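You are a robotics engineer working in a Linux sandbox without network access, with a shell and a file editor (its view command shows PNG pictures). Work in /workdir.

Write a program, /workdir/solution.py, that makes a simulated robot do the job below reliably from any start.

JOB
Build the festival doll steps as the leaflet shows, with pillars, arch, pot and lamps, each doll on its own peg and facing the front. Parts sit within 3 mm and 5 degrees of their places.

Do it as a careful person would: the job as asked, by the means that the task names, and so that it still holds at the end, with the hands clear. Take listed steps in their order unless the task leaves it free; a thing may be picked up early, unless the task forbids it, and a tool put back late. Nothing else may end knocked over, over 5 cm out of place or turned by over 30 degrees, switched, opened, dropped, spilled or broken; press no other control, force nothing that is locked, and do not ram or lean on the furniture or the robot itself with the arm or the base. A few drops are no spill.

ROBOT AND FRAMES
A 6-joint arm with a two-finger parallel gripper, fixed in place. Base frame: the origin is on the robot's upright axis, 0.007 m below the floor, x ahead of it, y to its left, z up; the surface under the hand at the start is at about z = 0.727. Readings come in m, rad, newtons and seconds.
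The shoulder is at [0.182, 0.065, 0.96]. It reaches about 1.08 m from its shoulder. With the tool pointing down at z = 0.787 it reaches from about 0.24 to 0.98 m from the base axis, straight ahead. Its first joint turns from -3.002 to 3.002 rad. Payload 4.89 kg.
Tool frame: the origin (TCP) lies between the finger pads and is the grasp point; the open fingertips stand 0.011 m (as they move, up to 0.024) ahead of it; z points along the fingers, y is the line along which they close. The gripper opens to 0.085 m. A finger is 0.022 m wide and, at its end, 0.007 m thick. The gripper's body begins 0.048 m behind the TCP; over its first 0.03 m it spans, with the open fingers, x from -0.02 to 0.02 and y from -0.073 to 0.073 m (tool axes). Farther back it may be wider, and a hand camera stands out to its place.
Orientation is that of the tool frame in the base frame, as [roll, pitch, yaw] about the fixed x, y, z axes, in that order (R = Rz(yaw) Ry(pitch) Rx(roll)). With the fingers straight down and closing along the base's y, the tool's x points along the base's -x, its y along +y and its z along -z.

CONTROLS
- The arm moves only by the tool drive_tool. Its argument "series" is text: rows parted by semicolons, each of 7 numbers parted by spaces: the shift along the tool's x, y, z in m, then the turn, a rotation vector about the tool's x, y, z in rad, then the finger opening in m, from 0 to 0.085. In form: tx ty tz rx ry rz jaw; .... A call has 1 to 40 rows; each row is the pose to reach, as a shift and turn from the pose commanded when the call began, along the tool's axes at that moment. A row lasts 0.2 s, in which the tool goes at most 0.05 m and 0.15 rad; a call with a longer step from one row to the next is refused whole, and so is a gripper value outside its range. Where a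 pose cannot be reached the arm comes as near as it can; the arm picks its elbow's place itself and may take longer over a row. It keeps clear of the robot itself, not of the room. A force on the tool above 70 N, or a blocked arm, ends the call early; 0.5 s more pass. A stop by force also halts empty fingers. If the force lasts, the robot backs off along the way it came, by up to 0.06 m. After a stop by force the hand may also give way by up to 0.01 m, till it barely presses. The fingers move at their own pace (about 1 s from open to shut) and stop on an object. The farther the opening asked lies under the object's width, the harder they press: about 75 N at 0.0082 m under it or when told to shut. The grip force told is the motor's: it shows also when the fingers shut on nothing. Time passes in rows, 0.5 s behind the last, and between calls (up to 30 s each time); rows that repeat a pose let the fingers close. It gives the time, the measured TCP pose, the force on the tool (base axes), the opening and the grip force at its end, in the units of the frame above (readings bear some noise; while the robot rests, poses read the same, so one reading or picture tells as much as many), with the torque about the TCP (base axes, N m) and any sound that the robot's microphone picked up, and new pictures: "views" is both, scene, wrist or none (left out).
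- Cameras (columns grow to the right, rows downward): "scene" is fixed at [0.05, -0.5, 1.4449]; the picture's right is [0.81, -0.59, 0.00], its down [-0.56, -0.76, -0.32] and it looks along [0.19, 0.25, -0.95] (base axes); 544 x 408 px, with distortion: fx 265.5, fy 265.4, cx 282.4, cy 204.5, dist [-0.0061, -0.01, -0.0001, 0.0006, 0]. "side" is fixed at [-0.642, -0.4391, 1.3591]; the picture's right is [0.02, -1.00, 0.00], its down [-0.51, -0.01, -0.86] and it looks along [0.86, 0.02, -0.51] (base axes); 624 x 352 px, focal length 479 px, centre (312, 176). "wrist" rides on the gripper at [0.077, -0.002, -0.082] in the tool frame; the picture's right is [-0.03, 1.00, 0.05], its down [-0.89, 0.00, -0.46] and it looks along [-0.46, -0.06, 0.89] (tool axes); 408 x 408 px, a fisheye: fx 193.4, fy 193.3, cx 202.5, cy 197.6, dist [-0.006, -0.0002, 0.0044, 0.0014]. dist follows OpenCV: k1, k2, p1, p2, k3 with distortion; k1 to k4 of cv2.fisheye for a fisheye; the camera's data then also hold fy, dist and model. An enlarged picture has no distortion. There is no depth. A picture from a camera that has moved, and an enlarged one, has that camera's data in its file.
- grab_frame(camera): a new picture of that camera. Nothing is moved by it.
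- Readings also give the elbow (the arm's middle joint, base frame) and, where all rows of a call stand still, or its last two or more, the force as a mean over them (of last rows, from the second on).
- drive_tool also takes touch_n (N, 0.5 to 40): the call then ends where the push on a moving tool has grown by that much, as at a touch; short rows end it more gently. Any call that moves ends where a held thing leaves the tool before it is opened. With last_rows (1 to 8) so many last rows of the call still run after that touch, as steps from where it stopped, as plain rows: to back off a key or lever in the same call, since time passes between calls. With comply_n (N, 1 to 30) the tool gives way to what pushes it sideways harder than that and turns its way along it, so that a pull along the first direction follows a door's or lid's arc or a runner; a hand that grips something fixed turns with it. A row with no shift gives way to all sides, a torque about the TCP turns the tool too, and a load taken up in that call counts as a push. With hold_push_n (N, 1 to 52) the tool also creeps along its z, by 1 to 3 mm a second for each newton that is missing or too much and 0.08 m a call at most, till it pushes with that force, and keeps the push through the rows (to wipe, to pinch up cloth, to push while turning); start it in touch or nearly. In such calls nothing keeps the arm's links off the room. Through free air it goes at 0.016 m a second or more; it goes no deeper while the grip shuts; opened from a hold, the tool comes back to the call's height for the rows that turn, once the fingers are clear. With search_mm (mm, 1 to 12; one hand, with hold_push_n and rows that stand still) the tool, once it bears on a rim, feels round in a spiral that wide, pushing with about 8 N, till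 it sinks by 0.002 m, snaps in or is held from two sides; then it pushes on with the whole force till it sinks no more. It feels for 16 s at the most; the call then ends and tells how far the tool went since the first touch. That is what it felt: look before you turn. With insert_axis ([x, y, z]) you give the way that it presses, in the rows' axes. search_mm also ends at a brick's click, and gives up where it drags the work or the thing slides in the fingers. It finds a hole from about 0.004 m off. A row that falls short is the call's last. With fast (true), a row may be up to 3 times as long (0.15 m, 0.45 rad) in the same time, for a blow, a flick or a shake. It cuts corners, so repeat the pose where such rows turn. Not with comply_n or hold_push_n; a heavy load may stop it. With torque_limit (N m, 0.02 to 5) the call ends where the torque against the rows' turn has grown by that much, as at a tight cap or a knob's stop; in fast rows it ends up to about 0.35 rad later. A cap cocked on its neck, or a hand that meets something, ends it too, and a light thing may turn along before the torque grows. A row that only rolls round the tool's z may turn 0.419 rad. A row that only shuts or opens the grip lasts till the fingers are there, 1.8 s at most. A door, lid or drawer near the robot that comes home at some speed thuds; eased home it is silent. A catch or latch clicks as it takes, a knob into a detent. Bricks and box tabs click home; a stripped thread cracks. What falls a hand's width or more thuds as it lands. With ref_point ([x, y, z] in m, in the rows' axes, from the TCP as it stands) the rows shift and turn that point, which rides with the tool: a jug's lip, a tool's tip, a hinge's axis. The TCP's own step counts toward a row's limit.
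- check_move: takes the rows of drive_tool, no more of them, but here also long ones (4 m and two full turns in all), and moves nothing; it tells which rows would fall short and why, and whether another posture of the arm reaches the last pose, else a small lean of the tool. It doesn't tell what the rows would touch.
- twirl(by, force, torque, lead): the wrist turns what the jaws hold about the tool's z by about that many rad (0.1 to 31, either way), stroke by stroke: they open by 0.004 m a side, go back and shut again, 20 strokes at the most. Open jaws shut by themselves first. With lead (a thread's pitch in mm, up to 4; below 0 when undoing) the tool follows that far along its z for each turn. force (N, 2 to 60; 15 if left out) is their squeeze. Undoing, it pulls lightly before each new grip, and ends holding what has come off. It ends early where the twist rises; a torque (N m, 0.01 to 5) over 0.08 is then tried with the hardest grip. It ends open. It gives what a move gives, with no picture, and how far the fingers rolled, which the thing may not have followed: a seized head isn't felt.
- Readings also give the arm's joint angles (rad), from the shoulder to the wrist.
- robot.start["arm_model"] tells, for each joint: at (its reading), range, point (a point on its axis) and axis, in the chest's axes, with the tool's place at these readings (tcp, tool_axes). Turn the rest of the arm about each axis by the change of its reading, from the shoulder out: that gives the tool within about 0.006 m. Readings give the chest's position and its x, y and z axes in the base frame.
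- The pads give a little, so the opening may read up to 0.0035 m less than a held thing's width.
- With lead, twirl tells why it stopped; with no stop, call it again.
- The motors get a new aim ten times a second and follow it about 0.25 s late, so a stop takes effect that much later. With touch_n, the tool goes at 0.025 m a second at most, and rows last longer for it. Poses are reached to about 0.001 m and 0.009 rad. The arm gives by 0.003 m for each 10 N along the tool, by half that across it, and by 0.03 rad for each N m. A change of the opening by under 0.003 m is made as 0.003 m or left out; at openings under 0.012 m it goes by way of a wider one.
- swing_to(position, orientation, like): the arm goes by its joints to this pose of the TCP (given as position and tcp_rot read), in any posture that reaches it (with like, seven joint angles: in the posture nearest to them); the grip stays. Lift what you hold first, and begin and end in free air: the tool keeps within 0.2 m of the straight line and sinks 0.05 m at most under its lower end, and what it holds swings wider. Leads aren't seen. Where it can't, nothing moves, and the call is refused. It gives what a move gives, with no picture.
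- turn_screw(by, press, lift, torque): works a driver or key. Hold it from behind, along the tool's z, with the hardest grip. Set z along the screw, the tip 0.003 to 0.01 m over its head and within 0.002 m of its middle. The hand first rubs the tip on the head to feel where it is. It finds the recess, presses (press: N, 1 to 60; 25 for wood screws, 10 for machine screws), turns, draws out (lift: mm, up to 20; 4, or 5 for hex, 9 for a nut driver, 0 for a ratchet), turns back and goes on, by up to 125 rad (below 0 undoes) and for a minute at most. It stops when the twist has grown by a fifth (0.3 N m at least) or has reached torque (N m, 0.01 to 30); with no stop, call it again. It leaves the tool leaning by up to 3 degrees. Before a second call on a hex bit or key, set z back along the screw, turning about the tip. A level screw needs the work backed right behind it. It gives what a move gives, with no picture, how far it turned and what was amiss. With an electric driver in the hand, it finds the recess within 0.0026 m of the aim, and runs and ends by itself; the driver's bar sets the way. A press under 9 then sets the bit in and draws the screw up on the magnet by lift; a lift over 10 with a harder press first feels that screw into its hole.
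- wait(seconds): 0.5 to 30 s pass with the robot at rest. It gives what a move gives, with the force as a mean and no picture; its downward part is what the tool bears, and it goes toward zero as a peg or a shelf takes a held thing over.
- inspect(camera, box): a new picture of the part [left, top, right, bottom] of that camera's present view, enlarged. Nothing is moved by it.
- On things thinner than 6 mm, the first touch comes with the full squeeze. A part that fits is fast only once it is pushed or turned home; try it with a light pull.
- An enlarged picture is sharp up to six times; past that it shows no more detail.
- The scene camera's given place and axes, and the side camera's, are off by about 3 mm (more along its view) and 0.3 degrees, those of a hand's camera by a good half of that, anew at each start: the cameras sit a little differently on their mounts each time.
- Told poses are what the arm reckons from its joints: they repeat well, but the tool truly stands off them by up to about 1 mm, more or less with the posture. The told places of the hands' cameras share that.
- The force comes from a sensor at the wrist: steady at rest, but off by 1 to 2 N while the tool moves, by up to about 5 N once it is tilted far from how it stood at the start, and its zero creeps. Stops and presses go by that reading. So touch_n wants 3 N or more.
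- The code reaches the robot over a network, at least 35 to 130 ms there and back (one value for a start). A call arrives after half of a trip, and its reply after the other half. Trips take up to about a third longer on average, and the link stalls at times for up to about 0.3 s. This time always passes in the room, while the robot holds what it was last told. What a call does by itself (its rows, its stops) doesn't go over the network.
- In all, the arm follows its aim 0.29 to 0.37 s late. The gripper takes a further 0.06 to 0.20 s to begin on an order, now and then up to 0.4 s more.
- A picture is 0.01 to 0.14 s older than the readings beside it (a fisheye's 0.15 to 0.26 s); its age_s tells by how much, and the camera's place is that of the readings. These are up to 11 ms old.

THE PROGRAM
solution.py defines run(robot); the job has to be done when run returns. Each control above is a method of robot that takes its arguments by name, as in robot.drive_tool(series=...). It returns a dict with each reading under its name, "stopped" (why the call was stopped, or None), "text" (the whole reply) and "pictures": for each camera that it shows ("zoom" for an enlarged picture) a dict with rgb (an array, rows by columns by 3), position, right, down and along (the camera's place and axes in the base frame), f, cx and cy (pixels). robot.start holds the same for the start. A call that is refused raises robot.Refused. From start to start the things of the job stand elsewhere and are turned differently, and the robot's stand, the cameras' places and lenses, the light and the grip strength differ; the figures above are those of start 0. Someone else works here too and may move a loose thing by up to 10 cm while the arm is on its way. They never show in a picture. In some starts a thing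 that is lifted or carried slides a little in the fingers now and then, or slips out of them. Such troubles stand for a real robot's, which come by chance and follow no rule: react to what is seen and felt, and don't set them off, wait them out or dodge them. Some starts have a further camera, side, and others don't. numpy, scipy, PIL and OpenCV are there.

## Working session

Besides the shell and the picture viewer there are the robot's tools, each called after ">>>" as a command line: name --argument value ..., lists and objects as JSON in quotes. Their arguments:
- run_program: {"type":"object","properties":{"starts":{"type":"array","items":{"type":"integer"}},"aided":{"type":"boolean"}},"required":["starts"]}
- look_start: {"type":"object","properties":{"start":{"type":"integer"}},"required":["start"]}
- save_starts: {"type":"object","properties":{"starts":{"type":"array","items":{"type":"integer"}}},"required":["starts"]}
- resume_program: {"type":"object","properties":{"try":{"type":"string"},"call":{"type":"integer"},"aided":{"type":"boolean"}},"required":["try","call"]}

Start 0 reads:
clock: 0.0
position: [0.4034, -0.3601, 1.0367]
tcp_rot: [-3.141, 0.0, -3.14]
ft_force: [0.0, 0.0, 0.0]
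torque: [0.0, 0.0, 0.0]
width: 0.0852
finger_force: 0.1
joint angles: [-1.082, 0.003, 0.0, 1.841, 1.847, 1.571, -1.082]
elbow: [0.0672, 0.0019, 1.3851]
chest position: [0.0, -0.0001, 0.96]
chest axes: [[1.0, 0.0001, 0.0], [-0.0001, 1.0, 0.0], [0.0, 0.0, 1.0]]
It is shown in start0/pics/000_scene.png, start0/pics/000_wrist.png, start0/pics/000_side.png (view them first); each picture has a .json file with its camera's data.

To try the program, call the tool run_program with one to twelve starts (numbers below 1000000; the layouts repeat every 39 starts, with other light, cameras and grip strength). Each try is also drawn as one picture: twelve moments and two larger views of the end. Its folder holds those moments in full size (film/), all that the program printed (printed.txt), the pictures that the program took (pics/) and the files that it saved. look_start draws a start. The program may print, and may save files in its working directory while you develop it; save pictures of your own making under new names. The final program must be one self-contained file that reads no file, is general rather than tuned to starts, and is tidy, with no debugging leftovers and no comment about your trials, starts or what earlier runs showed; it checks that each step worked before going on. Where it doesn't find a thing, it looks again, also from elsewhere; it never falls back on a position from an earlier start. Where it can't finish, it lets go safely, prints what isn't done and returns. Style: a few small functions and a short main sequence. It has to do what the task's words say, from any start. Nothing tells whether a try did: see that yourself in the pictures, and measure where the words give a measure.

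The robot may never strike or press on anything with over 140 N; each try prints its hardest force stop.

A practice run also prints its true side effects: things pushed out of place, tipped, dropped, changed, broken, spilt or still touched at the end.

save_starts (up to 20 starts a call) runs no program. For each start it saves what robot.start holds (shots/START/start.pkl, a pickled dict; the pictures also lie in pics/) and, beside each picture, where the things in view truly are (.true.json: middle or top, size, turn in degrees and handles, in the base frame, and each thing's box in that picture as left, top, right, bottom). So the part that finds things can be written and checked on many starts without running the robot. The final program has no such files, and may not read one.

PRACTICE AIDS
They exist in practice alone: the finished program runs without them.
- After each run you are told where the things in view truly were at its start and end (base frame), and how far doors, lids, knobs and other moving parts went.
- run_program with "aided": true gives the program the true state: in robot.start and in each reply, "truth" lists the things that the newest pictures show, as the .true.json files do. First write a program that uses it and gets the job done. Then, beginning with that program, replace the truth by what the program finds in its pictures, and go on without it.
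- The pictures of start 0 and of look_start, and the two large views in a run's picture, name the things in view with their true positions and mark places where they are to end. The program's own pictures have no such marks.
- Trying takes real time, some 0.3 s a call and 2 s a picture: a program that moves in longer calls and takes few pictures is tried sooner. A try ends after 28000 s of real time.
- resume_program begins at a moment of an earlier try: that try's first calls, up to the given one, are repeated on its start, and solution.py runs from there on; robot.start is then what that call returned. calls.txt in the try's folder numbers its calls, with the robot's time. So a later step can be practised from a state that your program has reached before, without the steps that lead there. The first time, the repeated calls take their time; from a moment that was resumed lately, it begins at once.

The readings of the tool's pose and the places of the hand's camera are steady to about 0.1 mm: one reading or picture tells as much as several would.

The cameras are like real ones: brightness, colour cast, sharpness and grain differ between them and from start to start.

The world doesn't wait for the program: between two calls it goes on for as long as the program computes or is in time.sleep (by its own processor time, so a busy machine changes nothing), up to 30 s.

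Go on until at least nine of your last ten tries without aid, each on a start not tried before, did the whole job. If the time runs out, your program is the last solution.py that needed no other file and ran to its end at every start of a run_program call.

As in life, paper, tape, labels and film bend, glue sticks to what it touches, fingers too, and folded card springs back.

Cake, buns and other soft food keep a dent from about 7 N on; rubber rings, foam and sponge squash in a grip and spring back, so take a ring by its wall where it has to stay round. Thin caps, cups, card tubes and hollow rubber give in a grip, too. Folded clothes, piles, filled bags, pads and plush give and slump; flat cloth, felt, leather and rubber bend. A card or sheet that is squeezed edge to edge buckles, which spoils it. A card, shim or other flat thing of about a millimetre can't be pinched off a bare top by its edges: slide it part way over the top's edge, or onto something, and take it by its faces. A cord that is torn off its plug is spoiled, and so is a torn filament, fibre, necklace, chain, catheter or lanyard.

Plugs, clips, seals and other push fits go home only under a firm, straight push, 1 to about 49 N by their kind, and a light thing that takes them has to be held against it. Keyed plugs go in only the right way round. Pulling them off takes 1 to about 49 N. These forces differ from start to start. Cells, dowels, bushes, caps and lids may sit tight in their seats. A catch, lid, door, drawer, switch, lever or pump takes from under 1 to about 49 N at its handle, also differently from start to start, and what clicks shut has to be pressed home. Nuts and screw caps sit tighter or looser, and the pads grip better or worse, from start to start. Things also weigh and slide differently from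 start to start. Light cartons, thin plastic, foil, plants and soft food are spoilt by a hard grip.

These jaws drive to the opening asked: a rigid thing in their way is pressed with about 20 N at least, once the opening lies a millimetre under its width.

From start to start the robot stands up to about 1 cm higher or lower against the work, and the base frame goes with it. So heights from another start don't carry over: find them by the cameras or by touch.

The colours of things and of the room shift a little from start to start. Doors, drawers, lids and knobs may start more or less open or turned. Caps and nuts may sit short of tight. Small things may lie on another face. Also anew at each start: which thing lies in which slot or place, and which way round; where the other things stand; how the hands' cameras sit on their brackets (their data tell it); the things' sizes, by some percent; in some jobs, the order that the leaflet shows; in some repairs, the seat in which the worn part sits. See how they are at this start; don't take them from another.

```bash
cd /workdir; ls -laR . | head -50; cat start0/pics/*.json; nproc; python3 -c "import cv2, scipy, numpy; print(cv2.__version__, scipy.__version__, numpy.__version__)"
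```

```text
.:
total 16
drwxr-xr-x  4 agent agent 4096 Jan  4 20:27 .
drwxr-xr-x 22 root  root  4096 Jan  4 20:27 ..
drwxr-xr-x  2 agent agent 4096 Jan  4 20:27 pics
drwxr-xr-x  3 agent agent 4096 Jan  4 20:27 start0

./pics:
total 8
drwxr-xr-x 2 agent agent 4096 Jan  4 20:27 .
drwxr-xr-x 4 agent agent 4096 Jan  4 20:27 ..

./start0:
total 12
drwxr-xr-x 3 agent agent 4096 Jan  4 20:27 .
drwxr-xr-x 4 agent agent 4096 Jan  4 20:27 ..
drwxr-xr-x 2 agent agent 4096 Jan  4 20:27 pics

./start0/pics:
total 936
drwxr-xr-x 2 agent agent   4096 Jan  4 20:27 .
drwxr-xr-x 3 agent agent   4096 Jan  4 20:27 ..
-rw-r--r-- 1 agent agent    269 Jan  1  1970 000_scene.json
-rw-r--r-- 1 agent agent 327218 Jan  1  1970 000_scene.png
-rw-r--r-- 1 agent agent    199 Jan  1  1970 000_side.json
-rw-r--r-- 1 agent agent 323099 Jan  1  1970 000_side.png
-rw-r--r-- 1 agent agent    276 Jan  1  1970 000_wrist.json
-rw-r--r-- 1 agent agent 285002 Jan  1  1970 000_wrist.png
{"position": [0.05, -0.5, 1.4449], "right": [0.8059, -0.592, 0.0], "down": [-0.5618, -0.7649, -0.3152], "along": [0.1866, 0.254, -0.949], "f": 265.5, "cx": 282.4, "cy": 204.5, "fy": 265.4, "dist": [-0.0061, -0.01, -0.0001, 0.0006, 0], "model": "radial", "age_s": 0.093}{"position": [-0.642, -0.4391, 1.3591], "right": [0.0205, -0.9998, 0.0], "down": [-0.5114, -0.0105, -0.8593], "along": [0.8591, 0.0176, -0.5115], "f": 479.2, "cx": 312.0, "cy": 176.0, "age_s": 0.082}{"position": [0.3273, -0.3621, 1.1178], "right": [0.0247, 0.9984, -0.0495], "down": [0.8882, 0.0008, 0.4594], "along": [0.4588, -0.0553, -0.8868], "f": 193.4, "cx": 202.5, "cy": 197.6, "fy": 193.3, "dist": [-0.006, -0.0002, 0.0044, 0.0014], "model": "fisheye", "age_s": 0.225}2
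4.12.0 1.16.1 2.3.5
```

View /workdir/start0/pics/000_scene.png

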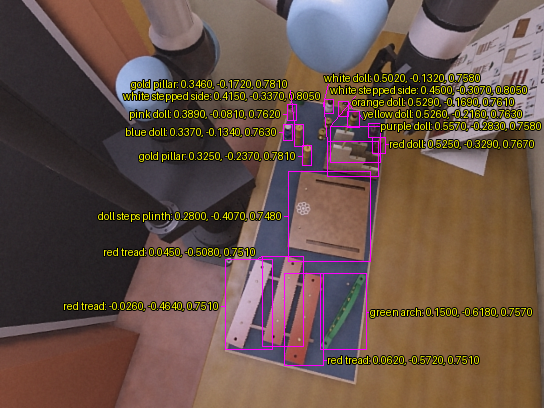

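View /workdir/start0/pics/000_wrist.png

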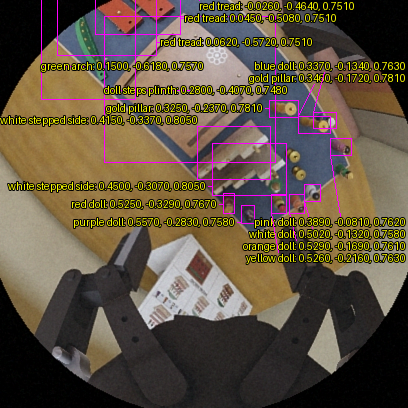

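View /workdir/start0/pics/000_side.png

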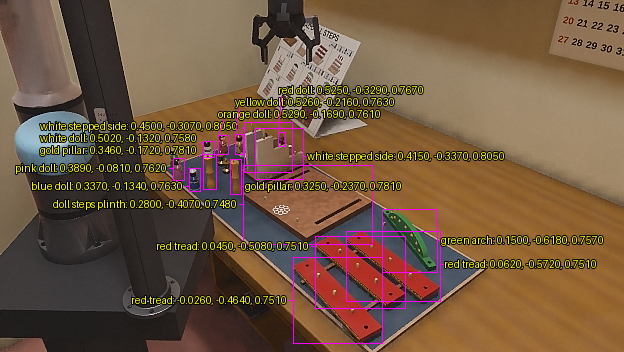

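>>> save_starts --starts '[0,1,2,3,4,5,6,7,8,9,10,11,12,13,14,15,16,17,18,19]'

```text
shots/0: start.pkl, pics/000_scene.true.json, pics/000_wrist.true.json, pics/000_side.true.json
shots/1: start.pkl, pics/000_scene.true.json, pics/000_wrist.true.json, pics/000_side.true.json
shots/2: start.pkl, pics/000_scene.true.json, pics/000_wrist.true.json, pics/000_side.true.json
shots/3: start.pkl, pics/000_scene.true.json, pics/000_wrist.true.json, pics/000_side.true.json
shots/4: start.pkl, pics/000_scene.true.json, pics/000_wrist.true.json, pics/000_side.true.json
shots/5: start.pkl, pics/000_scene.true.json, pics/000_wrist.true.json, pics/000_side.true.json
shots/6: start.pkl, pics/000_scene.true.json, pics/000_wrist.true.json, pics/000_side.true.json
shots/7: start.pkl, pics/000_scene.true.json, pics/000_wrist.true.json, pics/000_side.true.json
shots/8: start.pkl, pics/000_scene.true.json, pics/000_wrist.true.json, pics/000_side.true.json
shots/9: start.pkl, pics/000_scene.true.json, pics/000_wrist.true.json, pics/000_side.true.json
shots/10: start.pkl, pics/000_scene.true.json, pics/000_wrist.true.json, pics/000_side.true.json
shots/11: start.pkl, pics/000_scene.true.json, pics/000_wrist.true.json, pics/000_side.true.json
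shots/12: start.pkl, pics/000_scene.true.json, pics/000_wrist.true.json, pics/000_side.true.json
shots/13: start.pkl, pics/000_scene.true.json, pics/000_wrist.true.json, pics/000_side.true.json
shots/14: start.pkl, pics/000_scene.true.json, pics/000_wrist.true.json, pics/000_side.true.json
shots/15: start.pkl, pics/000_scene.true.json, pics/000_wrist.true.json, pics/000_side.true.json
shots/16: start.pkl, pics/000_scene.true.json, pics/000_wrist.true.json, pics/000_side.true.json
shots/17: start.pkl, pics/000_scene.true.json, pics/000_wrist.true.json, pics/000_side.true.json
shots/18: start.pkl, pics/000_scene.true.json, pics/000_wrist.true.json, pics/000_side.true.json
shots/19: start.pkl, pics/000_scene.true.json, pics/000_wrist.true.json, pics/000_side.true.json
```

```bash
cd /workdir; ls -R shots | head -30; for f in shots/0/pics/*.true.json; do echo $f; cat $f; echo; done
```

```text
shots:
0
1
10
11
12
13
14
15
16
17
18
19
2
3
4
5
6
7
8
9

shots/0:
pics
start.pkl

shots/0/pics:
000_scene.json
000_scene.png
000_scene.true.json
shots/0/pics/000_scene.true.json
{"time_s": 0.0, "things": [{"name": "doll steps plinth", "centre": [0.28, -0.407, 0.748], "size": [0.223, 0.2, 0.024], "yaw": -137.0, "tilt": 0, "foot_top_z": [0.735, 0.76], "box": [288, 171, 370, 261]}, {"name": "white stepped side", "centre": [0.415, -0.337, 0.805], "size": [0.009, 0.139, 0.139], "yaw": 41.0, "tilt": 0, "foot_top_z": [0.735, 0.875], "box": [327, 141, 378, 176]}, {"name": "white stepped side", "centre": [0.45, -0.307, 0.805], "size": [0.009, 0.139, 0.139], "yaw": 41.0, "tilt": 0, "foot_top_z": [0.735, 0.875], "box": [330, 126, 380, 162]}, {"name": "red tread", "centre": [-0.026, -0.464, 0.751], "size": [0.204, 0.045, 0.017], "yaw": 34.0, "tilt": 0, "foot_top_z": [0.743, 0.76], "box": [225,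 259, 272, 349]}, {"name": "red tread", "centre": [0.045, -0.508, 0.751], "size": [0.204, 0.045, 0.017], "yaw": 38.0, "tilt": 0, "foot_top_z": [0.743, 0.76], "box": [262, 256, 303, 346]}, {"name": "red tread", "centre": [0.062, -0.572, 0.751], "size": [0.204, 0.045, 0.017], "yaw": 38.0, "tilt": 0, "foot_top_z": [0.743, 0.76], "box": [284, 273, 323, 365]}, {"name": "gold pillar", "centre": [0.325, -0.237, 0.781], "size": [0.02, 0.02, 0.09], "yaw": -53.0, "tilt": 0, "foot_top_z": [0.735, 0.826], "box": [302, 145, 311, 165]}, {"name": "gold pillar", "centre": [0.346, -0.172, 0.781], "size": [0.02, 0.02, 0.09], "yaw": 162.0, "tilt": 0, "foot_top_z": [0.735, 0.826], "box": [294, 124, 303, 146]}, {"name": "green arch", "centre": [0.15, -0.618, 0.757], "size": [0.201, 0.017, 0.043], "yaw": -160.0, "tilt": 0, "foot_top_z": [0.735, 0.778], "box": [320, 273, 366, 349]}, {"name": "white doll", "centre": [0.502, -0.132, 0.758], "size": [0.028, 0.028, 0.046], "yaw": 115.0, "tilt": 0, "foot_top_z": [0.735, 0.781], "box": [324, 99, 333, 113]}, {"name": "orange doll", "centre": [0.529, -0.169, 0.761], "size": [0.026, 0.026, 0.051], "yaw": -24.0, "tilt": 0, "foot_top_z": [0.735, 0.787], "box": [338, 101, 348, 116]}, {"name": "purple doll", "centre": [0.557, -0.283, 0.758], "size": [0.028, 0.028, 0.046], "yaw": -154.0, "tilt": 0, "foot_top_z": [0.735, 0.781], "box": [368, 123, 380, 137]}, {"name": "blue doll", "centre": [0.337, -0.134, 0.763], "size": [0.024, 0.024, 0.055], "yaw": 67.0, "tilt": 0, "foot_top_z": [0.735, 0.791], "box": [283, 124, 292, 140]}, {"name": "pink doll", "centre": [0.389, -0.081, 0.762], "size": [0.026, 0.026, 0.053], "yaw": 27.0, "tilt": 0, "foot_top_z": [0.735, 0.788], "box": [287, 104, 296, 120]}, {"name": "yellow doll", "centre": [0.526, -0.216, 0.763], "size":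 [0.024, 0.024, 0.055], "yaw": 94.0, "tilt": 0, "foot_top_z": [0.735, 0.791], "box": [347, 111, 359, 127]}, {"name": "red doll", "centre": [0.525, -0.329, 0.767], "size": [0.024, 0.024, 0.063], "yaw": -129.0, "tilt": 0, "foot_top_z": [0.735, 0.798], "box": [372, 137, 385, 153]}]}
shots/0/pics/000_side.true.json
{"time_s": 0.0, "things": [{"name": "doll steps plinth", "centre": [0.28, -0.407, 0.748], "size": [0.223, 0.2, 0.024], "yaw": -137.0, "tilt": 0, "foot_top_z": [0.735, 0.76], "box": [243, 165, 372, 244]}, {"name": "white stepped side", "centre": [0.415, -0.337, 0.805], "size": [0.009, 0.139, 0.139], "yaw": 41.0, "tilt": 0, "foot_top_z": [0.735, 0.875], "box": [255, 128, 303, 179]}, {"name": "white stepped side", "centre": [0.45, -0.307, 0.805], "size": [0.009, 0.139, 0.139], "yaw": 41.0, "tilt": 0, "foot_top_z": [0.735, 0.875], "box": [244, 122, 292, 172]}, {"name": "red tread", "centre": [-0.026, -0.464, 0.751], "size": [0.204, 0.045, 0.017], "yaw": 34.0, "tilt": 0, "foot_top_z": [0.743, 0.76], "box": [293, 257, 382, 343]}, {"name": "red tread", "centre": [0.045, -0.508, 0.751], "size": [0.204, 0.045, 0.017], "yaw": 38.0, "tilt": 0, "foot_top_z": [0.743, 0.76], "box": [315, 236, 405, 308]}, {"name": "red tread", "centre": [0.062, -0.572, 0.751], "size": [0.204, 0.045, 0.017], "yaw": 38.0, "tilt": 0, "foot_top_z": [0.743, 0.76], "box": [346, 231, 440, 301]}, {"name": "gold pillar", "centre": [0.325, -0.237, 0.781], "size": [0.02, 0.02, 0.09], "yaw": -53.0, "tilt": 0, "foot_top_z": [0.735, 0.826], "box": [230, 159, 241, 194]}, {"name": "gold pillar", "centre": [0.346, -0.172, 0.781], "size": [0.02, 0.02, 0.09], "yaw": 162.0, "tilt": 0, "foot_top_z": [0.735, 0.826], "box": [203, 154, 216, 189]}, {"name": "green arch", "centre": [0.15, -0.618, 0.757], "size": [0.201,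 0.017, 0.043], "yaw": -160.0, "tilt": 0, "foot_top_z": [0.735, 0.778], "box": [382, 209, 437, 272]}, {"name": "white doll", "centre": [0.502, -0.132, 0.758], "size": [0.028, 0.028, 0.046], "yaw": 115.0, "tilt": 0, "foot_top_z": [0.735, 0.781], "box": [203, 141, 214, 157]}, {"name": "orange doll", "centre": [0.529, -0.169, 0.761], "size": [0.026, 0.026, 0.051], "yaw": -24.0, "tilt": 0, "foot_top_z": [0.735, 0.787], "box": [218, 135, 228, 154]}, {"name": "purple doll", "centre": [0.557, -0.283, 0.758], "size": [0.028, 0.028, 0.046], "yaw": -154.0, "tilt": 0, "foot_top_z": [0.735, 0.781]}, {"name": "blue doll", "centre": [0.337, -0.134, 0.763], "size": [0.024, 0.024, 0.055], "yaw": 67.0, "tilt": 0, "foot_top_z": [0.735, 0.791], "box": [189, 168, 200, 191]}, {"name": "pink doll", "centre": [0.389, -0.081, 0.762], "size": [0.026, 0.026, 0.053], "yaw": 27.0, "tilt": 0, "foot_top_z": [0.735, 0.788], "box": [173, 158, 184, 180]}, {"name": "yellow doll", "centre": [0.526, -0.216, 0.763], "size": [0.024, 0.024, 0.055], "yaw": 94.0, "tilt": 0, "foot_top_z": [0.735, 0.791], "box": [235, 134, 243, 154]}, {"name": "red doll", "centre": [0.525, -0.329, 0.767], "size": [0.024, 0.024, 0.063], "yaw": -129.0, "tilt": 0, "foot_top_z": [0.735, 0.798], "box": [278, 132, 285, 146]}]}
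shots/0/pics/000_wrist.true.json
{"time_s": 0.0, "things": [{"name": "doll steps plinth", "centre": [0.28, -0.407, 0.748], "size": [0.223, 0.2, 0.024], "yaw": -137.0, "tilt": 0, "foot_top_z": [0.735, 0.76], "box": [104, 16, 275, 162]}, {"name": "white stepped side", "centre": [0.415, -0.337, 0.805], "size": [0.009, 0.139, 0.139], "yaw": 41.0, "tilt": 0, "foot_top_z": [0.735, 0.875], "box": [197, 126, 270, 179]}, {"name": "white stepped side", "centre": [0.45, -0.307, 0.805], "size": [0.009, 0.139, 0.139], "yaw": 41.0, "tilt": 0, "foot_top_z": [0.735, 0.875], "box": [212, 143, 286, 195]}, {"name": "red tread", "centre": [-0.026, -0.464, 0.751], "size": [0.204, 0.045, 0.017], "yaw": 34.0, "tilt": 0, "foot_top_z": [0.743, 0.76], "box": [159, -23, 195, -6]}, {"name": "red tread", "centre": [0.045, -0.508, 0.751], "size": [0.204, 0.045, 0.017], "yaw": 38.0, "tilt": 0, "foot_top_z": [0.743, 0.76], "box": [95, -22, 180, 34]}, {"name": "red tread", "centre": [0.062, -0.572, 0.751], "size": [0.204, 0.045, 0.017], "yaw": 38.0, "tilt": 0, "foot_top_z": [0.743, 0.76], "box": [57, -20, 156, 55]}, {"name": "gold pillar", "centre": [0.325, -0.237, 0.781], "size": [0.02, 0.02, 0.09], "yaw": -53.0, "tilt": 0, "foot_top_z": [0.735, 0.826], "box": [269, 100, 298, 117]}, {"name": "gold pillar", "centre": [0.346, -0.172, 0.781], "size": [0.02, 0.02, 0.09], "yaw": 162.0, "tilt": 0, "foot_top_z": [0.735, 0.826], "box": [298, 116, 330, 133]}, {"name": "green arch", "centre": [0.15, -0.618, 0.757], "size": [0.201, 0.017, 0.043], "yaw": -160.0, "tilt": 0, "foot_top_z": [0.735, 0.778], "box": [41, -5, 135, 99]}, {"name": "white doll", "centre": [0.502, -0.132, 0.758], "size": [0.028, 0.028, 0.046], "yaw": 115.0, "tilt": 0, "foot_top_z": [0.735, 0.781], "box": [304, 184, 320, 201]}, {"name": "orange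 doll", "centre": [0.529, -0.169, 0.761], "size": [0.026, 0.026, 0.051], "yaw": -24.0, "tilt": 0, "foot_top_z": [0.735, 0.787], "box": [289, 194, 304, 213]}, {"name": "purple doll", "centre": [0.557, -0.283, 0.758], "size": [0.028, 0.028, 0.046], "yaw": -154.0, "tilt": 0, "foot_top_z": [0.735, 0.781], "box": [241, 205, 254, 223]}, {"name": "blue doll", "centre": [0.337, -0.134, 0.763], "size": [0.024, 0.024, 0.055], "yaw": 67.0, "tilt": 0, "foot_top_z": [0.735, 0.791], "box": [313, 112, 336, 128]}, {"name": "pink doll", "centre": [0.389, -0.081, 0.762], "size": [0.026, 0.026, 0.053], "yaw": 27.0, "tilt": 0, "foot_top_z": [0.735, 0.788], "box": [330, 138, 351, 155]}, {"name": "yellow doll", "centre": [0.526, -0.216, 0.763], "size": [0.024, 0.024, 0.055], "yaw": 94.0, "tilt": 0, "foot_top_z": [0.735, 0.791], "box": [271, 194, 286, 213]}, {"name": "red doll", "centre": [0.525, -0.329, 0.767], "size": [0.024, 0.024, 0.063], "yaw": -129.0, "tilt": 0, "foot_top_z": [0.735, 0.798], "box": [223, 193, 234, 213]}]}
```

>>> save_starts --starts '[20,21,22,23,24,25,26,27,28,29,30,31,32,33,34,35,36,37,38,39]'

```text
shots/20: start.pkl, pics/000_scene.true.json, pics/000_wrist.true.json, pics/000_side.true.json
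shots/21: start.pkl, pics/000_scene.true.json, pics/000_wrist.true.json, pics/000_side.true.json
shots/22: start.pkl, pics/000_scene.true.json, pics/000_wrist.true.json, pics/000_side.true.json
shots/23: start.pkl, pics/000_scene.true.json, pics/000_wrist.true.json, pics/000_side.true.json
shots/24: start.pkl, pics/000_scene.true.json, pics/000_wrist.true.json, pics/000_side.true.json
shots/25: start.pkl, pics/000_scene.true.json, pics/000_wrist.true.json, pics/000_side.true.json
shots/26: start.pkl, pics/000_scene.true.json, pics/000_wrist.true.json, pics/000_side.true.json
shots/27: start.pkl, pics/000_scene.true.json, pics/000_wrist.true.json, pics/000_side.true.json
shots/28: start.pkl, pics/000_scene.true.json, pics/000_wrist.true.json, pics/000_side.true.json
shots/29: start.pkl, pics/000_scene.true.json, pics/000_wrist.true.json, pics/000_side.true.json
shots/30: start.pkl, pics/000_scene.true.json, pics/000_wrist.true.json, pics/000_side.true.json
shots/31: start.pkl, pics/000_scene.true.json, pics/000_wrist.true.json, pics/000_side.true.json
shots/32: start.pkl, pics/000_scene.true.json, pics/000_wrist.true.json, pics/000_side.true.json
shots/33: start.pkl, pics/000_scene.true.json, pics/000_wrist.true.json, pics/000_side.true.json
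shots/34: start.pkl, pics/000_scene.true.json, pics/000_wrist.true.json, pics/000_side.true.json
shots/35: start.pkl, pics/000_scene.true.json, pics/000_wrist.true.json, pics/000_side.true.json
shots/36: start.pkl, pics/000_scene.true.json, pics/000_wrist.true.json, pics/000_side.true.json
shots/37: start.pkl, pics/000_scene.true.json, pics/000_wrist.true.json, pics/000_side.true.json
shots/38: start.pkl, pics/000_scene.true.json, pics/000_wrist.true.json, pics/000_side.true.json
shots/39: start.pkl, pics/000_scene.true.json, pics/000_wrist.true.json, pics/000_side.true.json
```

```bash
cd /workdir; python3 -c "
import pickle
s=pickle.load(open('shots/0/start.pkl','rb'))
for k,v in s.items():
    if k=='pictures':
        for c,p in v.items(): print(c,{a:(b if a!='rgb' else b.shape) for a,b in p.items()})
    else: print(k,v)
"; pip list 2>/dev/null; free -g; which gcc g++ cc
```

```text
stopped None
text clock: 0.0
position: [0.4034, -0.3601, 1.0367]
tcp_rot: [-3.141, 0.0, -3.14]
ft_force: [0.0, 0.0, 0.0]
torque: [0.0, 0.0, 0.0]
width: 0.0852
finger_force: 0.1
joint angles: [-1.082, 0.003, 0.0, 1.841, 1.847, 1.571, -1.082]
elbow: [0.0672, 0.0019, 1.3851]
chest position: [0.0, -0.0001, 0.96]
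chest axes: [[1.0, 0.0001, 0.0], [-0.0001, 1.0, 0.0], [0.0, 0.0, 1.0]]
clock 0.0
position [0.4034, -0.3601, 1.0367]
tcp_rot [-3.141, 0.0, -3.14]
ft_force [0.0, 0.0, 0.0]
torque [0.0, 0.0, 0.0]
width 0.0852
finger_force 0.1
joint angles [-1.082, 0.003, 0.0, 1.841, 1.847, 1.571, -1.082]
elbow [0.0672, 0.0019, 1.3851]
chest position [0.0, -0.0001, 0.96]
chest axes [[1.0, 0.0001, 0.0], [-0.0001, 1.0, 0.0], [0.0, 0.0, 1.0]]
scene {'position': array([ 0.05  , -0.5   ,  1.4449]), 'right': array([ 0.8059, -0.592 ,  0.    ]), 'down': array([-0.5618, -0.7649, -0.3152]), 'along': array([ 0.1866,  0.254 , -0.949 ]), 'f': 265.5, 'cx': 282.4, 'cy': 204.5, 'fy': 265.4, 'dist': array([-0.0061, -0.01  , -0.0001,  0.0006,  0.    ]), 'model': 'radial', 'age_s': 0.093, 'rgb': (408, 544, 3)}
wrist {'position': array([ 0.3273, -0.3621,  1.1178]), 'right': array([ 0.0247,  0.9984, -0.0495]), 'down': array([8.882e-01, 8.000e-04, 4.594e-01]), 'along': array([ 0.4588, -0.0553, -0.8868]), 'f': 193.4, 'cx': 202.5, 'cy': 197.6, 'fy': 193.3, 'dist': array([-0.006 , -0.0002,  0.0044,  0.0014]), 'model': 'fisheye', 'age_s': 0.225, 'rgb': (408, 408, 3)}
side {'position': array([-0.642 , -0.4391,  1.3591]), 'right': array([ 0.0205, -0.9998,  0.    ]), 'down': array([-0.5114, -0.0105, -0.8593]), 'along': array([ 0.8591,  0.0176, -0.5115]), 'f': 479.2, 'cx': 312.0, 'cy': 176.0, 'age_s': 0.082, 'rgb': (352, 624, 3)}
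arm_model {'at': [-1.08158, 0.00436, 0.0, 1.8415, 1.84638, 1.57115, -1.08263], 'range': [[-2.96706, 2.96706], [-1.65806, 1.95477], [0.0, 0.0], [0.03491, 2.86234], [-1.15192, 4.76475], [-2.96706, 2.96706], [-3.05433, 3.05433]], 'point': [[0.06, 0.0, 0.0], [0.1818, 0.0648, 0.0], [0.1818, 0.0648, 0.0], [0.067, 0.0017, 0.425], [0.2443, -0.3314, 0.3185], [0.3564, -0.2717, 0.3185], [0.4034, -0.36, 0.2186]], 'axis': [[0.0, 0.0, 1.0], [0.8827, 0.4699, 0.0], [0.0, 0.0, 0.0], [0.8827, 0.4699, 0.0], [-0.8827, -0.4699, 0.0], [-0.4699, 0.8827, -0.0006], [-0.0001, -0.0008, -1.0]], 'slides': [False, False, False, False, False, False, False], 'tcp': [0.4034, -0.3601, 0.0766], 'tool_axes': [[-1.0, -0.0009, 0.0001], [-0.0009, 1.0, -0.0008], [-0.0001, -0.0008, -1.0]]}
               total        used        free      shared  buff/cache   available
Mem:               3           0           3           0           0           3
Swap:              0           0           0which: no gcc in (/usr/local/sbin:/usr/local/bin:/usr/sbin:/usr/bin:/sbin:/bin)
which: no g++ in (/usr/local/sbin:/usr/local/bin:/usr/sbin:/usr/bin:/sbin:/bin)
which: no cc in (/usr/local/sbin:/usr/local/bin:/usr/sbin:/usr/bin:/sbin:/bin)
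```

```bash
cd /workdir; mkdir -p dev v; python3 -c "
import pickle, numpy as np, cv2, json
ims=[]
for i in range(40):
    s=pickle.load(open(f'shots/{i}/start.pkl','rb'))
    t=json.load(open(f'shots/{i}/pics/000_scene.true.json'))['things']
    pl=[x for x in t if 'plinth' in x['name']]
    print(i, s['position'], s['tcp_rot'], list(s['pictures']), s['pictures']['scene']['position'], s['pictures']['scene']['rgb'].shape, pl and (pl[0]['centre'],pl[0]['size'],pl[0]['yaw']), len(t))
    ims.append(s['pictures']['scene']['rgb'])
for k in range(0,2):
    g=np.vstack([np.hstack(ims[k*9+j*3:k*9+j*3+3]) for j in range(3)])
    cv2.imwrite(f'v/scenes{k}.png',g[...,::-1])
"; python3 -c "
import pkgutil
print([m.name for m in pkgutil.iter_modules() if 'site-packages' in str(m.module_finder)])"
```

```text
0 [0.4034, -0.3601, 1.0367] [-3.141, 0.0, -3.14] ['scene', 'wrist', 'side'] [ 0.05   -0.5     1.4449] (408, 544, 3) ([0.28, -0.407, 0.748], [0.223, 0.2, 0.024], -137.0) 16
1 [0.316, -0.5608, 1.0005] [3.142, 0.0, -3.141] ['scene', 'wrist', 'side'] [0.7187 0.3635 1.6036] (408, 544, 3) ([0.374, -0.338, 0.748], [0.222, 0.199, 0.024], 42.0) 16
2 [0.1766, -0.5108, 0.9989] [-3.142, 0.0, 3.141] ['scene', 'wrist', 'side'] [0.2997 0.4485 1.5757] (408, 544, 3) ([0.286, -0.342, 0.739], [0.232, 0.208, 0.025], -143.0) 16
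3 [0.4846, -0.3868, 1.0133] [-3.142, 0.0, 3.142] ['scene', 'wrist', 'side'] [0.4523 0.5178 1.583 ] (408, 544, 3) ([0.37, -0.258, 0.739], [0.239, 0.214, 0.026], -126.0) 16
4 [0.5444, 0.1327, 1.0878] [3.142, 0.0, -3.141] ['scene', 'wrist', 'side'] [ 0.6111 -0.6296  1.6605] (408, 544, 3) ([0.478, 0.021, 0.751], [0.233, 0.208, 0.025], -109.0) 16
5 [0.5075, -0.2479, 1.0534] [3.141, 0.0, 3.141] ['scene', 'wrist', 'side'] [-0.3781 -0.419   1.6292] (408, 544, 3) ([0.408, -0.429, 0.738], [0.233, 0.209, 0.025], -133.0) 16
6 [0.1937, -0.6067, 1.0234] [3.14, 0.0, 3.142] ['scene', 'wrist', 'side'] [-0.7163 -0.5472  1.6931] (408, 544, 3) ([0.354, -0.387, 0.739], [0.232, 0.208, 0.025], -137.0) 16
7 [0.2695, -0.4835, 0.9898] [-3.141, 0.0, 3.142] ['scene', 'wrist', 'side'] [0.4534 0.4448 1.6561] (408, 544, 3) ([0.42, -0.211, 0.747], [0.222, 0.199, 0.024], -124.0) 16
8 [0.1091, -0.4893, 1.0379] [-3.14, 0.0, 3.14] ['scene', 'wrist', 'side'] [-0.0465 -0.6889  1.6873] (408, 544, 3) ([0.415, -0.379, 0.736], [0.228, 0.204, 0.025], -148.0) 16
9 [0.5953, -0.1326, 1.0643] [3.141, -0.002, -3.142] ['scene', 'wrist', 'side'] [-0.3441 -0.3495  1.5449] (408, 544, 3) ([0.435, -0.338, 0.733], [0.226, 0.203, 0.024], -135.0) 16
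10 [0.3644, -0.3226, 1.0263] [3.142, 0.002, -3.141] ['scene', 'wrist', 'side'] [0.5369 0.2593 1.5846] (408, 544, 3) ([0.32, -0.326, 0.75], [0.227, 0.203, 0.025], -151.0) 16
11 [0.3403, -0.4262, 1.0438] [-3.141, 0.0, 3.142] ['scene', 'wrist', 'side'] [0.6969 0.3893 1.4688] (408, 544, 3) ([0.458, -0.344, 0.735], [0.239, 0.214, 0.026], -139.0) 16
12 [0.5085, -0.3155, 1.0724] [-3.142, -0.002, 3.14] ['scene', 'wrist', 'side'] [0.4509 0.5331 1.4558] (408, 544, 3) ([0.392, -0.326, 0.749], [0.238, 0.213, 0.026], -126.0) 16
13 [0.4043, -0.1744, 1.0832] [3.142, -0.002, 3.141] ['scene', 'wrist', 'side'] [0.8652 0.2844 1.7261] (408, 544, 3) ([0.467, -0.293, 0.749], [0.236, 0.212, 0.026], -127.0) 16
14 [0.5623, -0.1843, 1.0404] [-3.141, 0.0, -3.14] ['scene', 'wrist', 'side'] [0.3324 0.4607 1.4251] (408, 544, 3) ([0.333, -0.332, 0.747], [0.227, 0.203, 0.025], -119.0) 16
15 [0.5816, -0.0933, 1.0358] [-3.141, 0.0, 3.142] ['scene', 'wrist', 'side'] [-0.2917 -0.3342  1.6028] (408, 544, 3) ([0.46, -0.295, 0.748], [0.233, 0.209, 0.025], -144.0) 16
16 [0.4643, -0.0936, 1.023] [-3.14, 0.0, -3.138] ['scene', 'wrist', 'side'] [ 0.0922 -1.0046  1.672 ] (408, 544, 3) ([0.429, 0.034, 0.74], [0.235, 0.211, 0.025], -87.0) 16
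17 [0.0915, -0.5847, 0.9904] [-3.141, 0.0, 3.142] ['scene', 'wrist', 'side'] [0.8952 0.1638 1.7429] (408, 544, 3) ([0.37, -0.313, 0.734], [0.226, 0.202, 0.024], -134.0) 16
18 [0.439, -0.2911, 1.0039] [3.142, 0.0, 3.14] ['scene', 'wrist', 'side'] [-0.1547 -0.9951  1.409 ] (408, 544, 3) ([0.376, -0.355, 0.75], [0.236, 0.212, 0.026], -135.0) 16
19 [0.4802, -0.2395, 1.0332] [-3.141, 0.0, 3.14] ['scene', 'wrist', 'side'] [0.3778 0.4854 1.4084] (408, 544, 3) ([0.299, -0.315, 0.739], [0.236, 0.212, 0.026], -148.0) 16
20 [0.343, -0.5071, 1.0019] [3.142, 0.0, -3.142] ['scene', 'wrist', 'side'] [0.6246 0.3056 1.6839] (408, 544, 3) ([0.323, -0.445, 0.742], [0.231, 0.207, 0.025], -147.0) 16
21 [0.4482, -0.3118, 0.9805] [3.142, 0.0, 3.142] ['scene', 'wrist', 'side'] [0.5185 0.384  1.4752] (408, 544, 3) ([0.432, -0.376, 0.741], [0.225, 0.201, 0.024], -139.0) 16
22 [0.065, -0.568, 0.9923] [-3.141, 0.0, 3.142] ['scene', 'wrist', 'side'] [0.4518 0.2197 1.6368] (408, 544, 3) ([0.36, -0.339, 0.741], [0.227, 0.203, 0.025], -137.0) 16
23 [0.6341, -0.0662, 0.9935] [-3.14, 0.0, -3.14] ['scene', 'wrist', 'side'] [-0.4069 -0.6608  1.414 ] (408, 544, 3) ([0.446, -0.344, 0.749], [0.23, 0.206, 0.025], -134.0) 16
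24 [0.36, -0.2563, 1.0289] [-3.14, 0.002, -3.141] ['scene', 'wrist', 'side'] [-0.3391 -0.6667  1.5459] (408, 544, 3) ([0.326, -0.295, 0.733], [0.236, 0.211, 0.026], -141.0) 16
25 [0.3832, -0.3839, 0.9871] [-3.141, -0.002, -3.14] ['scene', 'wrist', 'side'] [-0.3458 -0.336   1.6194] (408, 544, 3) ([0.345, -0.35, 0.735], [0.226, 0.203, 0.024], -144.0) 16
26 [0.5289, -0.2404, 1.0696] [-3.14, 0.0, 3.138] ['scene', 'wrist', 'side'] [0.6577 0.1792 1.6658] (408, 544, 3) ([0.426, -0.395, 0.735], [0.234, 0.21, 0.025], -144.0) 16
27 [0.5582, 0.0523, 1.0145] [3.141, 0.0, -3.141] ['scene', 'wrist', 'side'] [-0.6222 -0.4418  1.7519] (408, 544, 3) ([0.366, -0.321, 0.738], [0.231, 0.207, 0.025], -142.0) 16
28 [0.5197, -0.3732, 1.0267] [-3.141, 0.0, 3.141] ['scene', 'wrist', 'side'] [0.5127 0.3575 1.7095] (408, 544, 3) ([0.317, -0.295, 0.735], [0.227, 0.203, 0.025], -136.0) 16
29 [0.1883, -0.5471, 0.9806] [3.142, 0.0, -3.142] ['scene', 'wrist', 'side'] [0.5964 0.4487 1.6459] (408, 544, 3) ([0.422, -0.281, 0.742], [0.236, 0.211, 0.026], -144.0) 16
30 [0.555, -0.0808, 1.0773] [3.141, 0.0, -3.142] ['scene', 'wrist', 'side'] [-0.2915 -0.2549  1.5365] (408, 544, 3) ([0.43, -0.34, 0.748], [0.222, 0.199, 0.024], -144.0) 16
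31 [0.4481, 0.2178, 1.0629] [3.141, 0.0, -3.141] ['scene', 'wrist', 'side'] [-0.0766  0.5747  1.3948] (408, 544, 3) ([0.428, -0.087, 0.739], [0.232, 0.208, 0.025], -90.0) 16
32 [0.3817, -0.3505, 1.0269] [-3.14, -0.002, 3.14] ['scene', 'wrist', 'side'] [0.4755 0.5712 1.4682] (408, 544, 3) ([0.444, -0.243, 0.749], [0.225, 0.202, 0.024], -125.0) 16
33 [0.4442, -0.3906, 1.062] [-3.14, 0.0, 3.141] ['scene', 'wrist', 'side'] [-0.0097 -0.859   1.5148] (408, 544, 3) ([0.426, -0.236, 0.733], [0.232, 0.208, 0.025], -136.0) 16
34 [0.6237, 0.008, 1.0558] [3.142, 0.0, -3.141] ['scene', 'wrist', 'side'] [0.5862 0.4682 1.6511] (408, 544, 3) ([0.388, -0.213, 0.733], [0.23, 0.206, 0.025], -143.0) 16
35 [0.582, 0.0405, 1.0281] [-3.142, 0.0, -3.14] ['scene', 'wrist', 'side'] [-0.3489 -0.4191  1.5015] (408, 544, 3) ([0.426, -0.361, 0.734], [0.224, 0.2, 0.024], -45.0) 16
36 [0.0985, -0.4803, 1.0708] [-3.141, -0.002, 3.141] ['scene', 'wrist', 'side'] [-0.4399 -0.454   1.5496] (408, 544, 3) ([0.285, -0.428, 0.735], [0.233, 0.209, 0.025], -150.0) 16
37 [0.4821, -0.3778, 1.0027] [-3.141, 0.0, 3.141] ['scene', 'wrist', 'side'] [0.3532 0.6502 1.6814] (408, 544, 3) ([0.427, -0.023, 0.744], [0.229, 0.205, 0.025], -86.0) 16
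38 [0.2517, -0.559, 1.065] [-3.142, 0.0, 3.142] ['scene', 'wrist', 'side'] [ 0.3192 -0.8243  1.7798] (408, 544, 3) ([0.468, -0.296, 0.742], [0.225, 0.201, 0.024], -139.0) 16
39 [0.3801, -0.2967, 1.044] [-3.142, 0.0, 3.14] ['scene', 'wrist', 'side'] [ 0.05   -0.5     1.4449] (408, 544, 3) ([0.28, -0.407, 0.748], [0.223, 0.2, 0.024], -137.0) 16
['OpenGL', 'PIL', 'absl', 'etils', 'fsspec', 'glfw', 'importlib_resources', 'mujoco', 'numpy', 'scipy', 'typing_extensions', 'zipp']
```

View /workdir/v/scenes0.png

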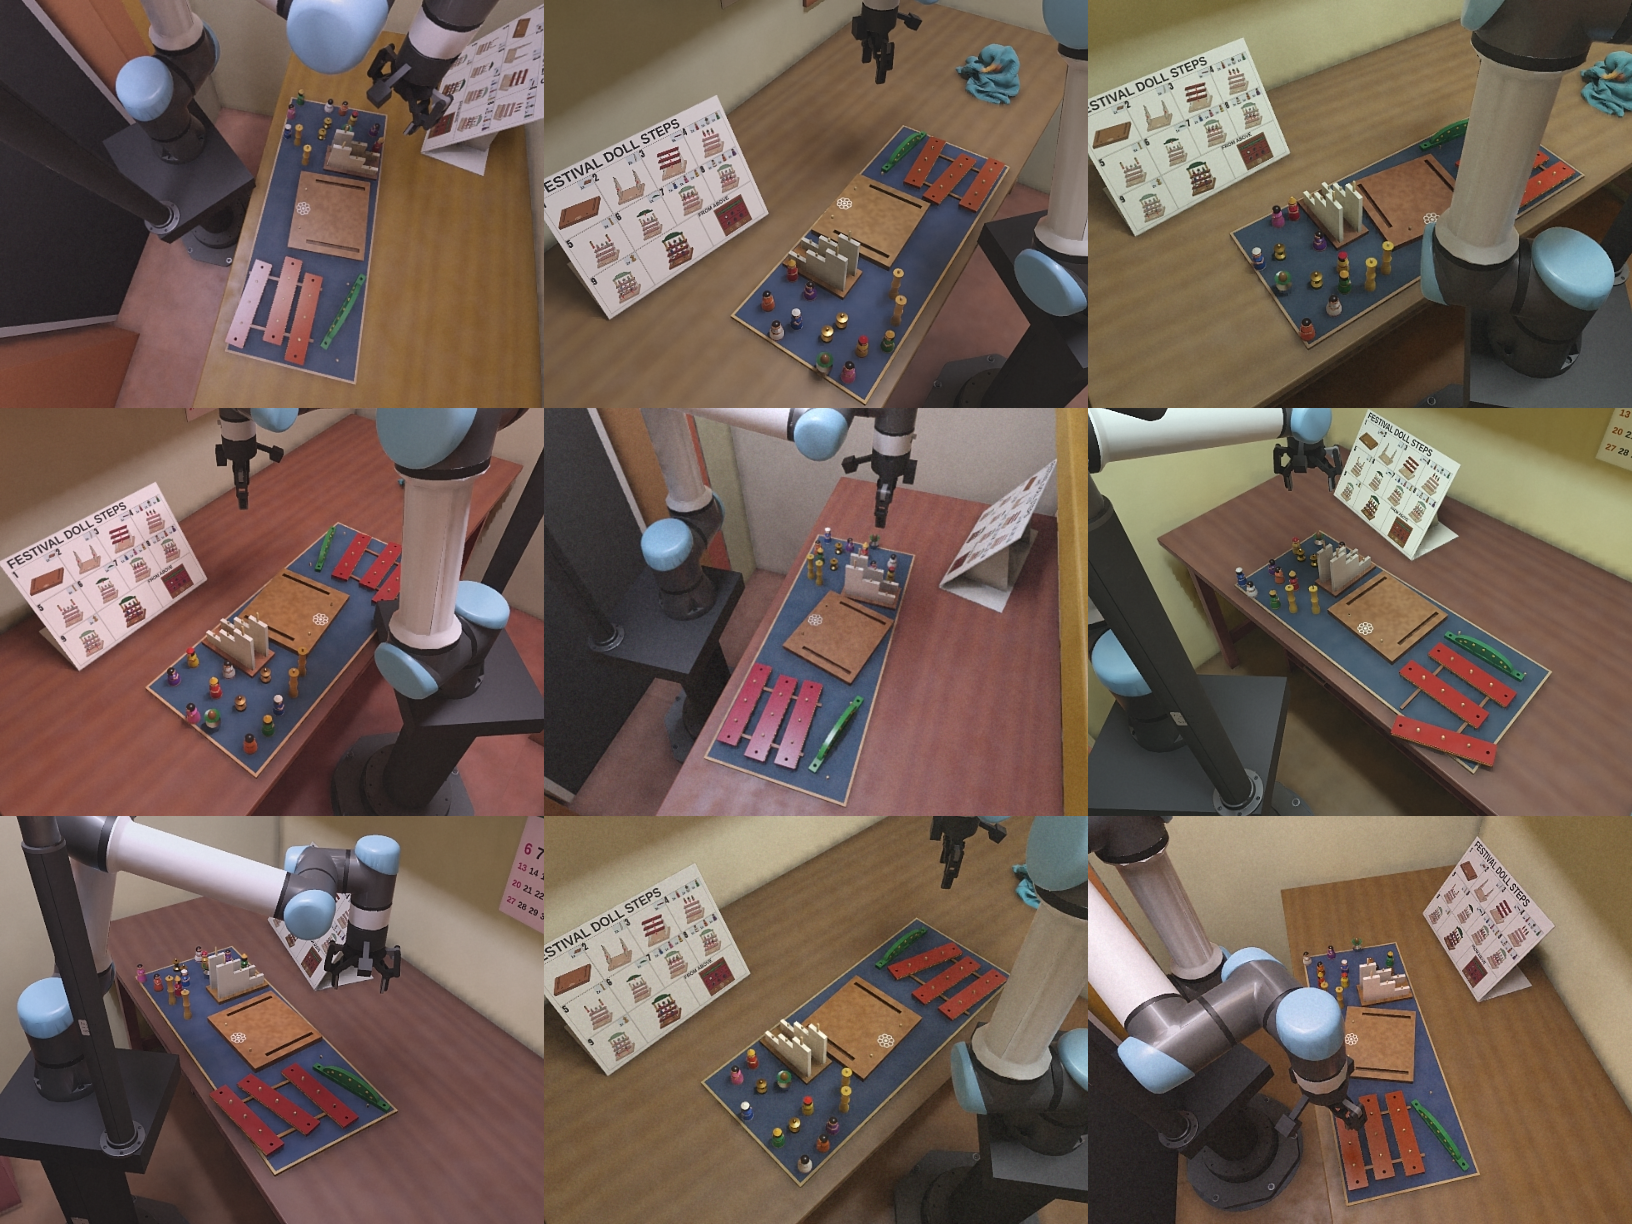

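```bash
cd /workdir; cat > solution.py <<'E'
import pickle
def run(robot):
    out=[]
    for box in ([0,90,230,320],[0,150,90,240],[50,130,140,220],[100,110,190,200],[20,200,110,290],[70,170,160,260],[120,140,210,230],[35,235,125,325],[95,195,170,270],[155,180,225,250],[190,230,370,410],[240,210,330,300],[260,150,390,280],[335,110,465,240]):
        r=robot.inspect(camera='scene',box=box)
        p=r['pictures']['zoom']
        print(r['text'],{k:(v if k!='rgb' else v.shape) for k,v in p.items()})
    print(r.keys())
    print(r.get('truth'))
E
```

```text
(no output)
```

>>> run_program --starts '[1]' --aided true

```text
start 1: the program crashed; ended at 1 s after 11 calls; force stops 0; side effects: none; picture: runs/003_start1/film.png
truly, at the start (base frame, m): doll steps plinth middle [0.374, -0.338, 0.748], turned 42.0 degrees; white stepped side middle [0.51, -0.246, 0.805], turned 40.0 degrees; white stepped side middle [0.545, -0.216, 0.805], turned 40.0 degrees; red tread middle [0.067, -0.371, 0.751], turned -139.0 degrees; red tread middle [0.136, -0.412, 0.751], turned 36.0 degrees; red tread middle [0.171, -0.487, 0.751], turned 46.0 degrees; gold pillar middle [0.403, -0.129, 0.78], turned -34.0 degrees; gold pillar middle [0.421, -0.07, 0.78], turned -166.0 degrees; green arch middle [0.203, -0.546, 0.757], turned 35.0 degrees; white doll middle [0.656, -0.105, 0.758], turned -176.0 degrees; orange doll middle [0.659, -0.172, 0.761], turned -157.0 degrees; purple doll middle [0.569, -0.175, 0.758], turned 113.0 degrees; blue doll middle [0.614, -0.114, 0.763], turned -126.0 degrees; pink doll middle [0.549, 0.013, 0.762], turned 131.0 degrees; yellow doll middle [0.509, -0.027, 0.763], turned -132.0 degrees; red doll middle [0.595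, -0.228, 0.767], turned 176.0 degrees
truly, at the end (base frame, m): doll steps plinth middle [0.374, -0.338, 0.748], turned 42.0 degrees; white stepped side middle [0.51, -0.246, 0.805], turned 40.0 degrees; white stepped side middle [0.545, -0.216, 0.805], turned 40.0 degrees; red tread middle [0.067, -0.371, 0.751], turned -139.0 degrees; red tread middle [0.136, -0.412, 0.751], turned 36.0 degrees; red tread middle [0.171, -0.487, 0.751], turned 46.0 degrees; gold pillar middle [0.403, -0.129, 0.78], turned -34.0 degrees; gold pillar middle [0.421, -0.07, 0.78], turned -166.0 degrees; green arch middle [0.203, -0.546, 0.757], turned 35.0 degrees; white doll middle [0.656, -0.105, 0.758], turned -176.0 degrees; orange doll middle [0.659, -0.172, 0.761], turned -157.0 degrees; purple doll middle [0.569, -0.175, 0.758], turned 113.0 degrees; blue doll middle [0.614, -0.114, 0.763], turned -126.0 degrees; pink doll middle [0.549, 0.013, 0.762], turned 131.0 degrees; yellow doll middle [0.509, -0.027, 0.763], turned -132.0 degrees; red doll middle [0.595, -0.228, 0.767], turned 176.0 degrees
rray([-0.1772, -0.6486, -0.7402]), 'f': 2227.6, 'cx': 810.0, 'cy': 483.3, 'age_s': 0.026, 'rgb': (410, 544, 3)}
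4.57 times; it has an f, cx and cy of its own {'position': array([0.7187, 0.3635, 1.6036]), 'right': array([-0.9646,  0.2635,  0.    ]), 'down': array([ 0.1951,  0.7141, -0.6723]), 'along': array([-0.1772, -0.6486, -0.7402]), 'f': 2229.8, 'cx': 1174.9, 'cy': 73.7, 'age_s': 0.022, 'rgb': (410, 544, 3)}
4.56 times; it has an f, cx and cy of its own {'position': array([0.7187, 0.3635, 1.6036]), 'right': array([-0.9646,  0.2635,  0.    ]), 'down': array([ 0.1951,  0.7141, -0.6723]), 'along': array([-0.1772, -0.6486, -0.7402]), 'f': 2227.6, 'cx': 946.5, 'cy': 210.3, 'age_s': 0.042, 'rgb': (410, 544, 3)}
4.56 times; it has an f, cx and cy of its own {'position': array([0.7187, 0.3635, 1.6036]), 'right': array([-0.9646,  0.2635,  0.    ]), 'down': array([ 0.1951,  0.7141, -0.6723]), 'along': array([-0.1772, -0.6486, -0.7402]), 'f': 2227.6, 'cx': 718.8, 'cy': 346.6, 'age_s': 0.038, 'rgb': (410, 544, 3)}
4.57 times; it has an f, cx and cy of its own {'position': array([0.7187, 0.3635, 1.6036]), 'right': array([-0.9646,  0.2635,  0.    ]), 'down': array([ 0.1951,  0.7141, -0.6723]), 'along': array([-0.1772, -0.6486, -0.7402]), 'f': 2229.8, 'cx': 1106.5, 'cy': -85.6, 'age_s': 0.048, 'rgb': (410, 544, 3)}
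5.47 times; it has an f, cx and cy of its own {'position': array([0.7187, 0.3635, 1.6036]), 'right': array([-0.9646,  0.2635,  0.    ]), 'down': array([ 0.1951,  0.7141, -0.6723]), 'along': array([-0.1772, -0.6486, -0.7402]), 'f': 2670.6, 'cx': 985.2, 'cy': 115.8, 'age_s': 0.035, 'rgb': (410, 544, 3)}
5.87 times; it has an f, cx and cy of its own {'position': array([0.7187, 0.3635, 1.6036]), 'right': array([-0.9646,  0.2635,  0.    ]), 'down': array([ 0.1951,  0.7141, -0.6723]), 'along': array([-0.1772, -0.6486, -0.7402]), 'f': 2862.6, 'cx': 700.0, 'cy': 211.9, 'age_s': 0.041, 'rgb': (410, 544, 3)}
Traceback (most recent call last):
  File "solution.py", line 5, in run
    r=robot.inspect(camera='scene',box=box)
Refused: 410 is not a number from 0 to 408
```

```bash
cd /workdir; ls runs/003_start1 runs/003_start1/pics; cat > dev/mont.py <<'E'
import sys, cv2, numpy as np
def mont(files,out,cols=3,scale=1.0):
    ims=[cv2.imread(f) if isinstance(f,str) else f for f in files]
    if scale!=1: ims=[cv2.resize(i,None,fx=scale,fy=scale,interpolation=cv2.INTER_CUBIC if scale>1 else cv2.INTER_AREA) for i in ims]
    h=max(i.shape[0] for i in ims); w=max(i.shape[1] for i in ims)
    rows=(len(ims)+cols-1)//cols
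    g=np.zeros((rows*h,cols*w,3),np.uint8)
    for k,i in enumerate(ims):
        g[k//cols*h:k//cols*h+i.shape[0],k%cols*w:k%cols*w+i.shape[1]]=i
        if isinstance(files[k],str): cv2.putText(g,files[k].split('/')[-1][:-4],(k%cols*w+3,k//cols*h+12),0,0.4,(0,255,255),1)
    cv2.imwrite(out,g)
if __name__=='__main__':
    mont(sys.argv[4:],sys.argv[1],int(sys.argv[2]),float(sys.argv[3]))
E
python3 dev/mont.py v/a.png 3 1 $(ls runs/003_start1/pics/*zoom*.png runs/003_start1/pics/*.png 2>/dev/null| sort -u | grep -v 000_)
```

```text
runs/003_start1:
calls.txt
film
film.png
pics
printed.txt
solution.py

runs/003_start1/pics:
000_scene.json
000_scene.png
000_side.json
000_side.png
000_wrist.json
000_wrist.png
001_zoom.json
001_zoom.png
002_zoom.json
002_zoom.png
003_zoom.json
003_zoom.png
004_zoom.json
004_zoom.png
005_zoom.json
005_zoom.png
006_zoom.json
006_zoom.png
007_zoom.json
007_zoom.png
008_zoom.json
008_zoom.png
009_zoom.json
009_zoom.png
010_zoom.json
010_zoom.png
```

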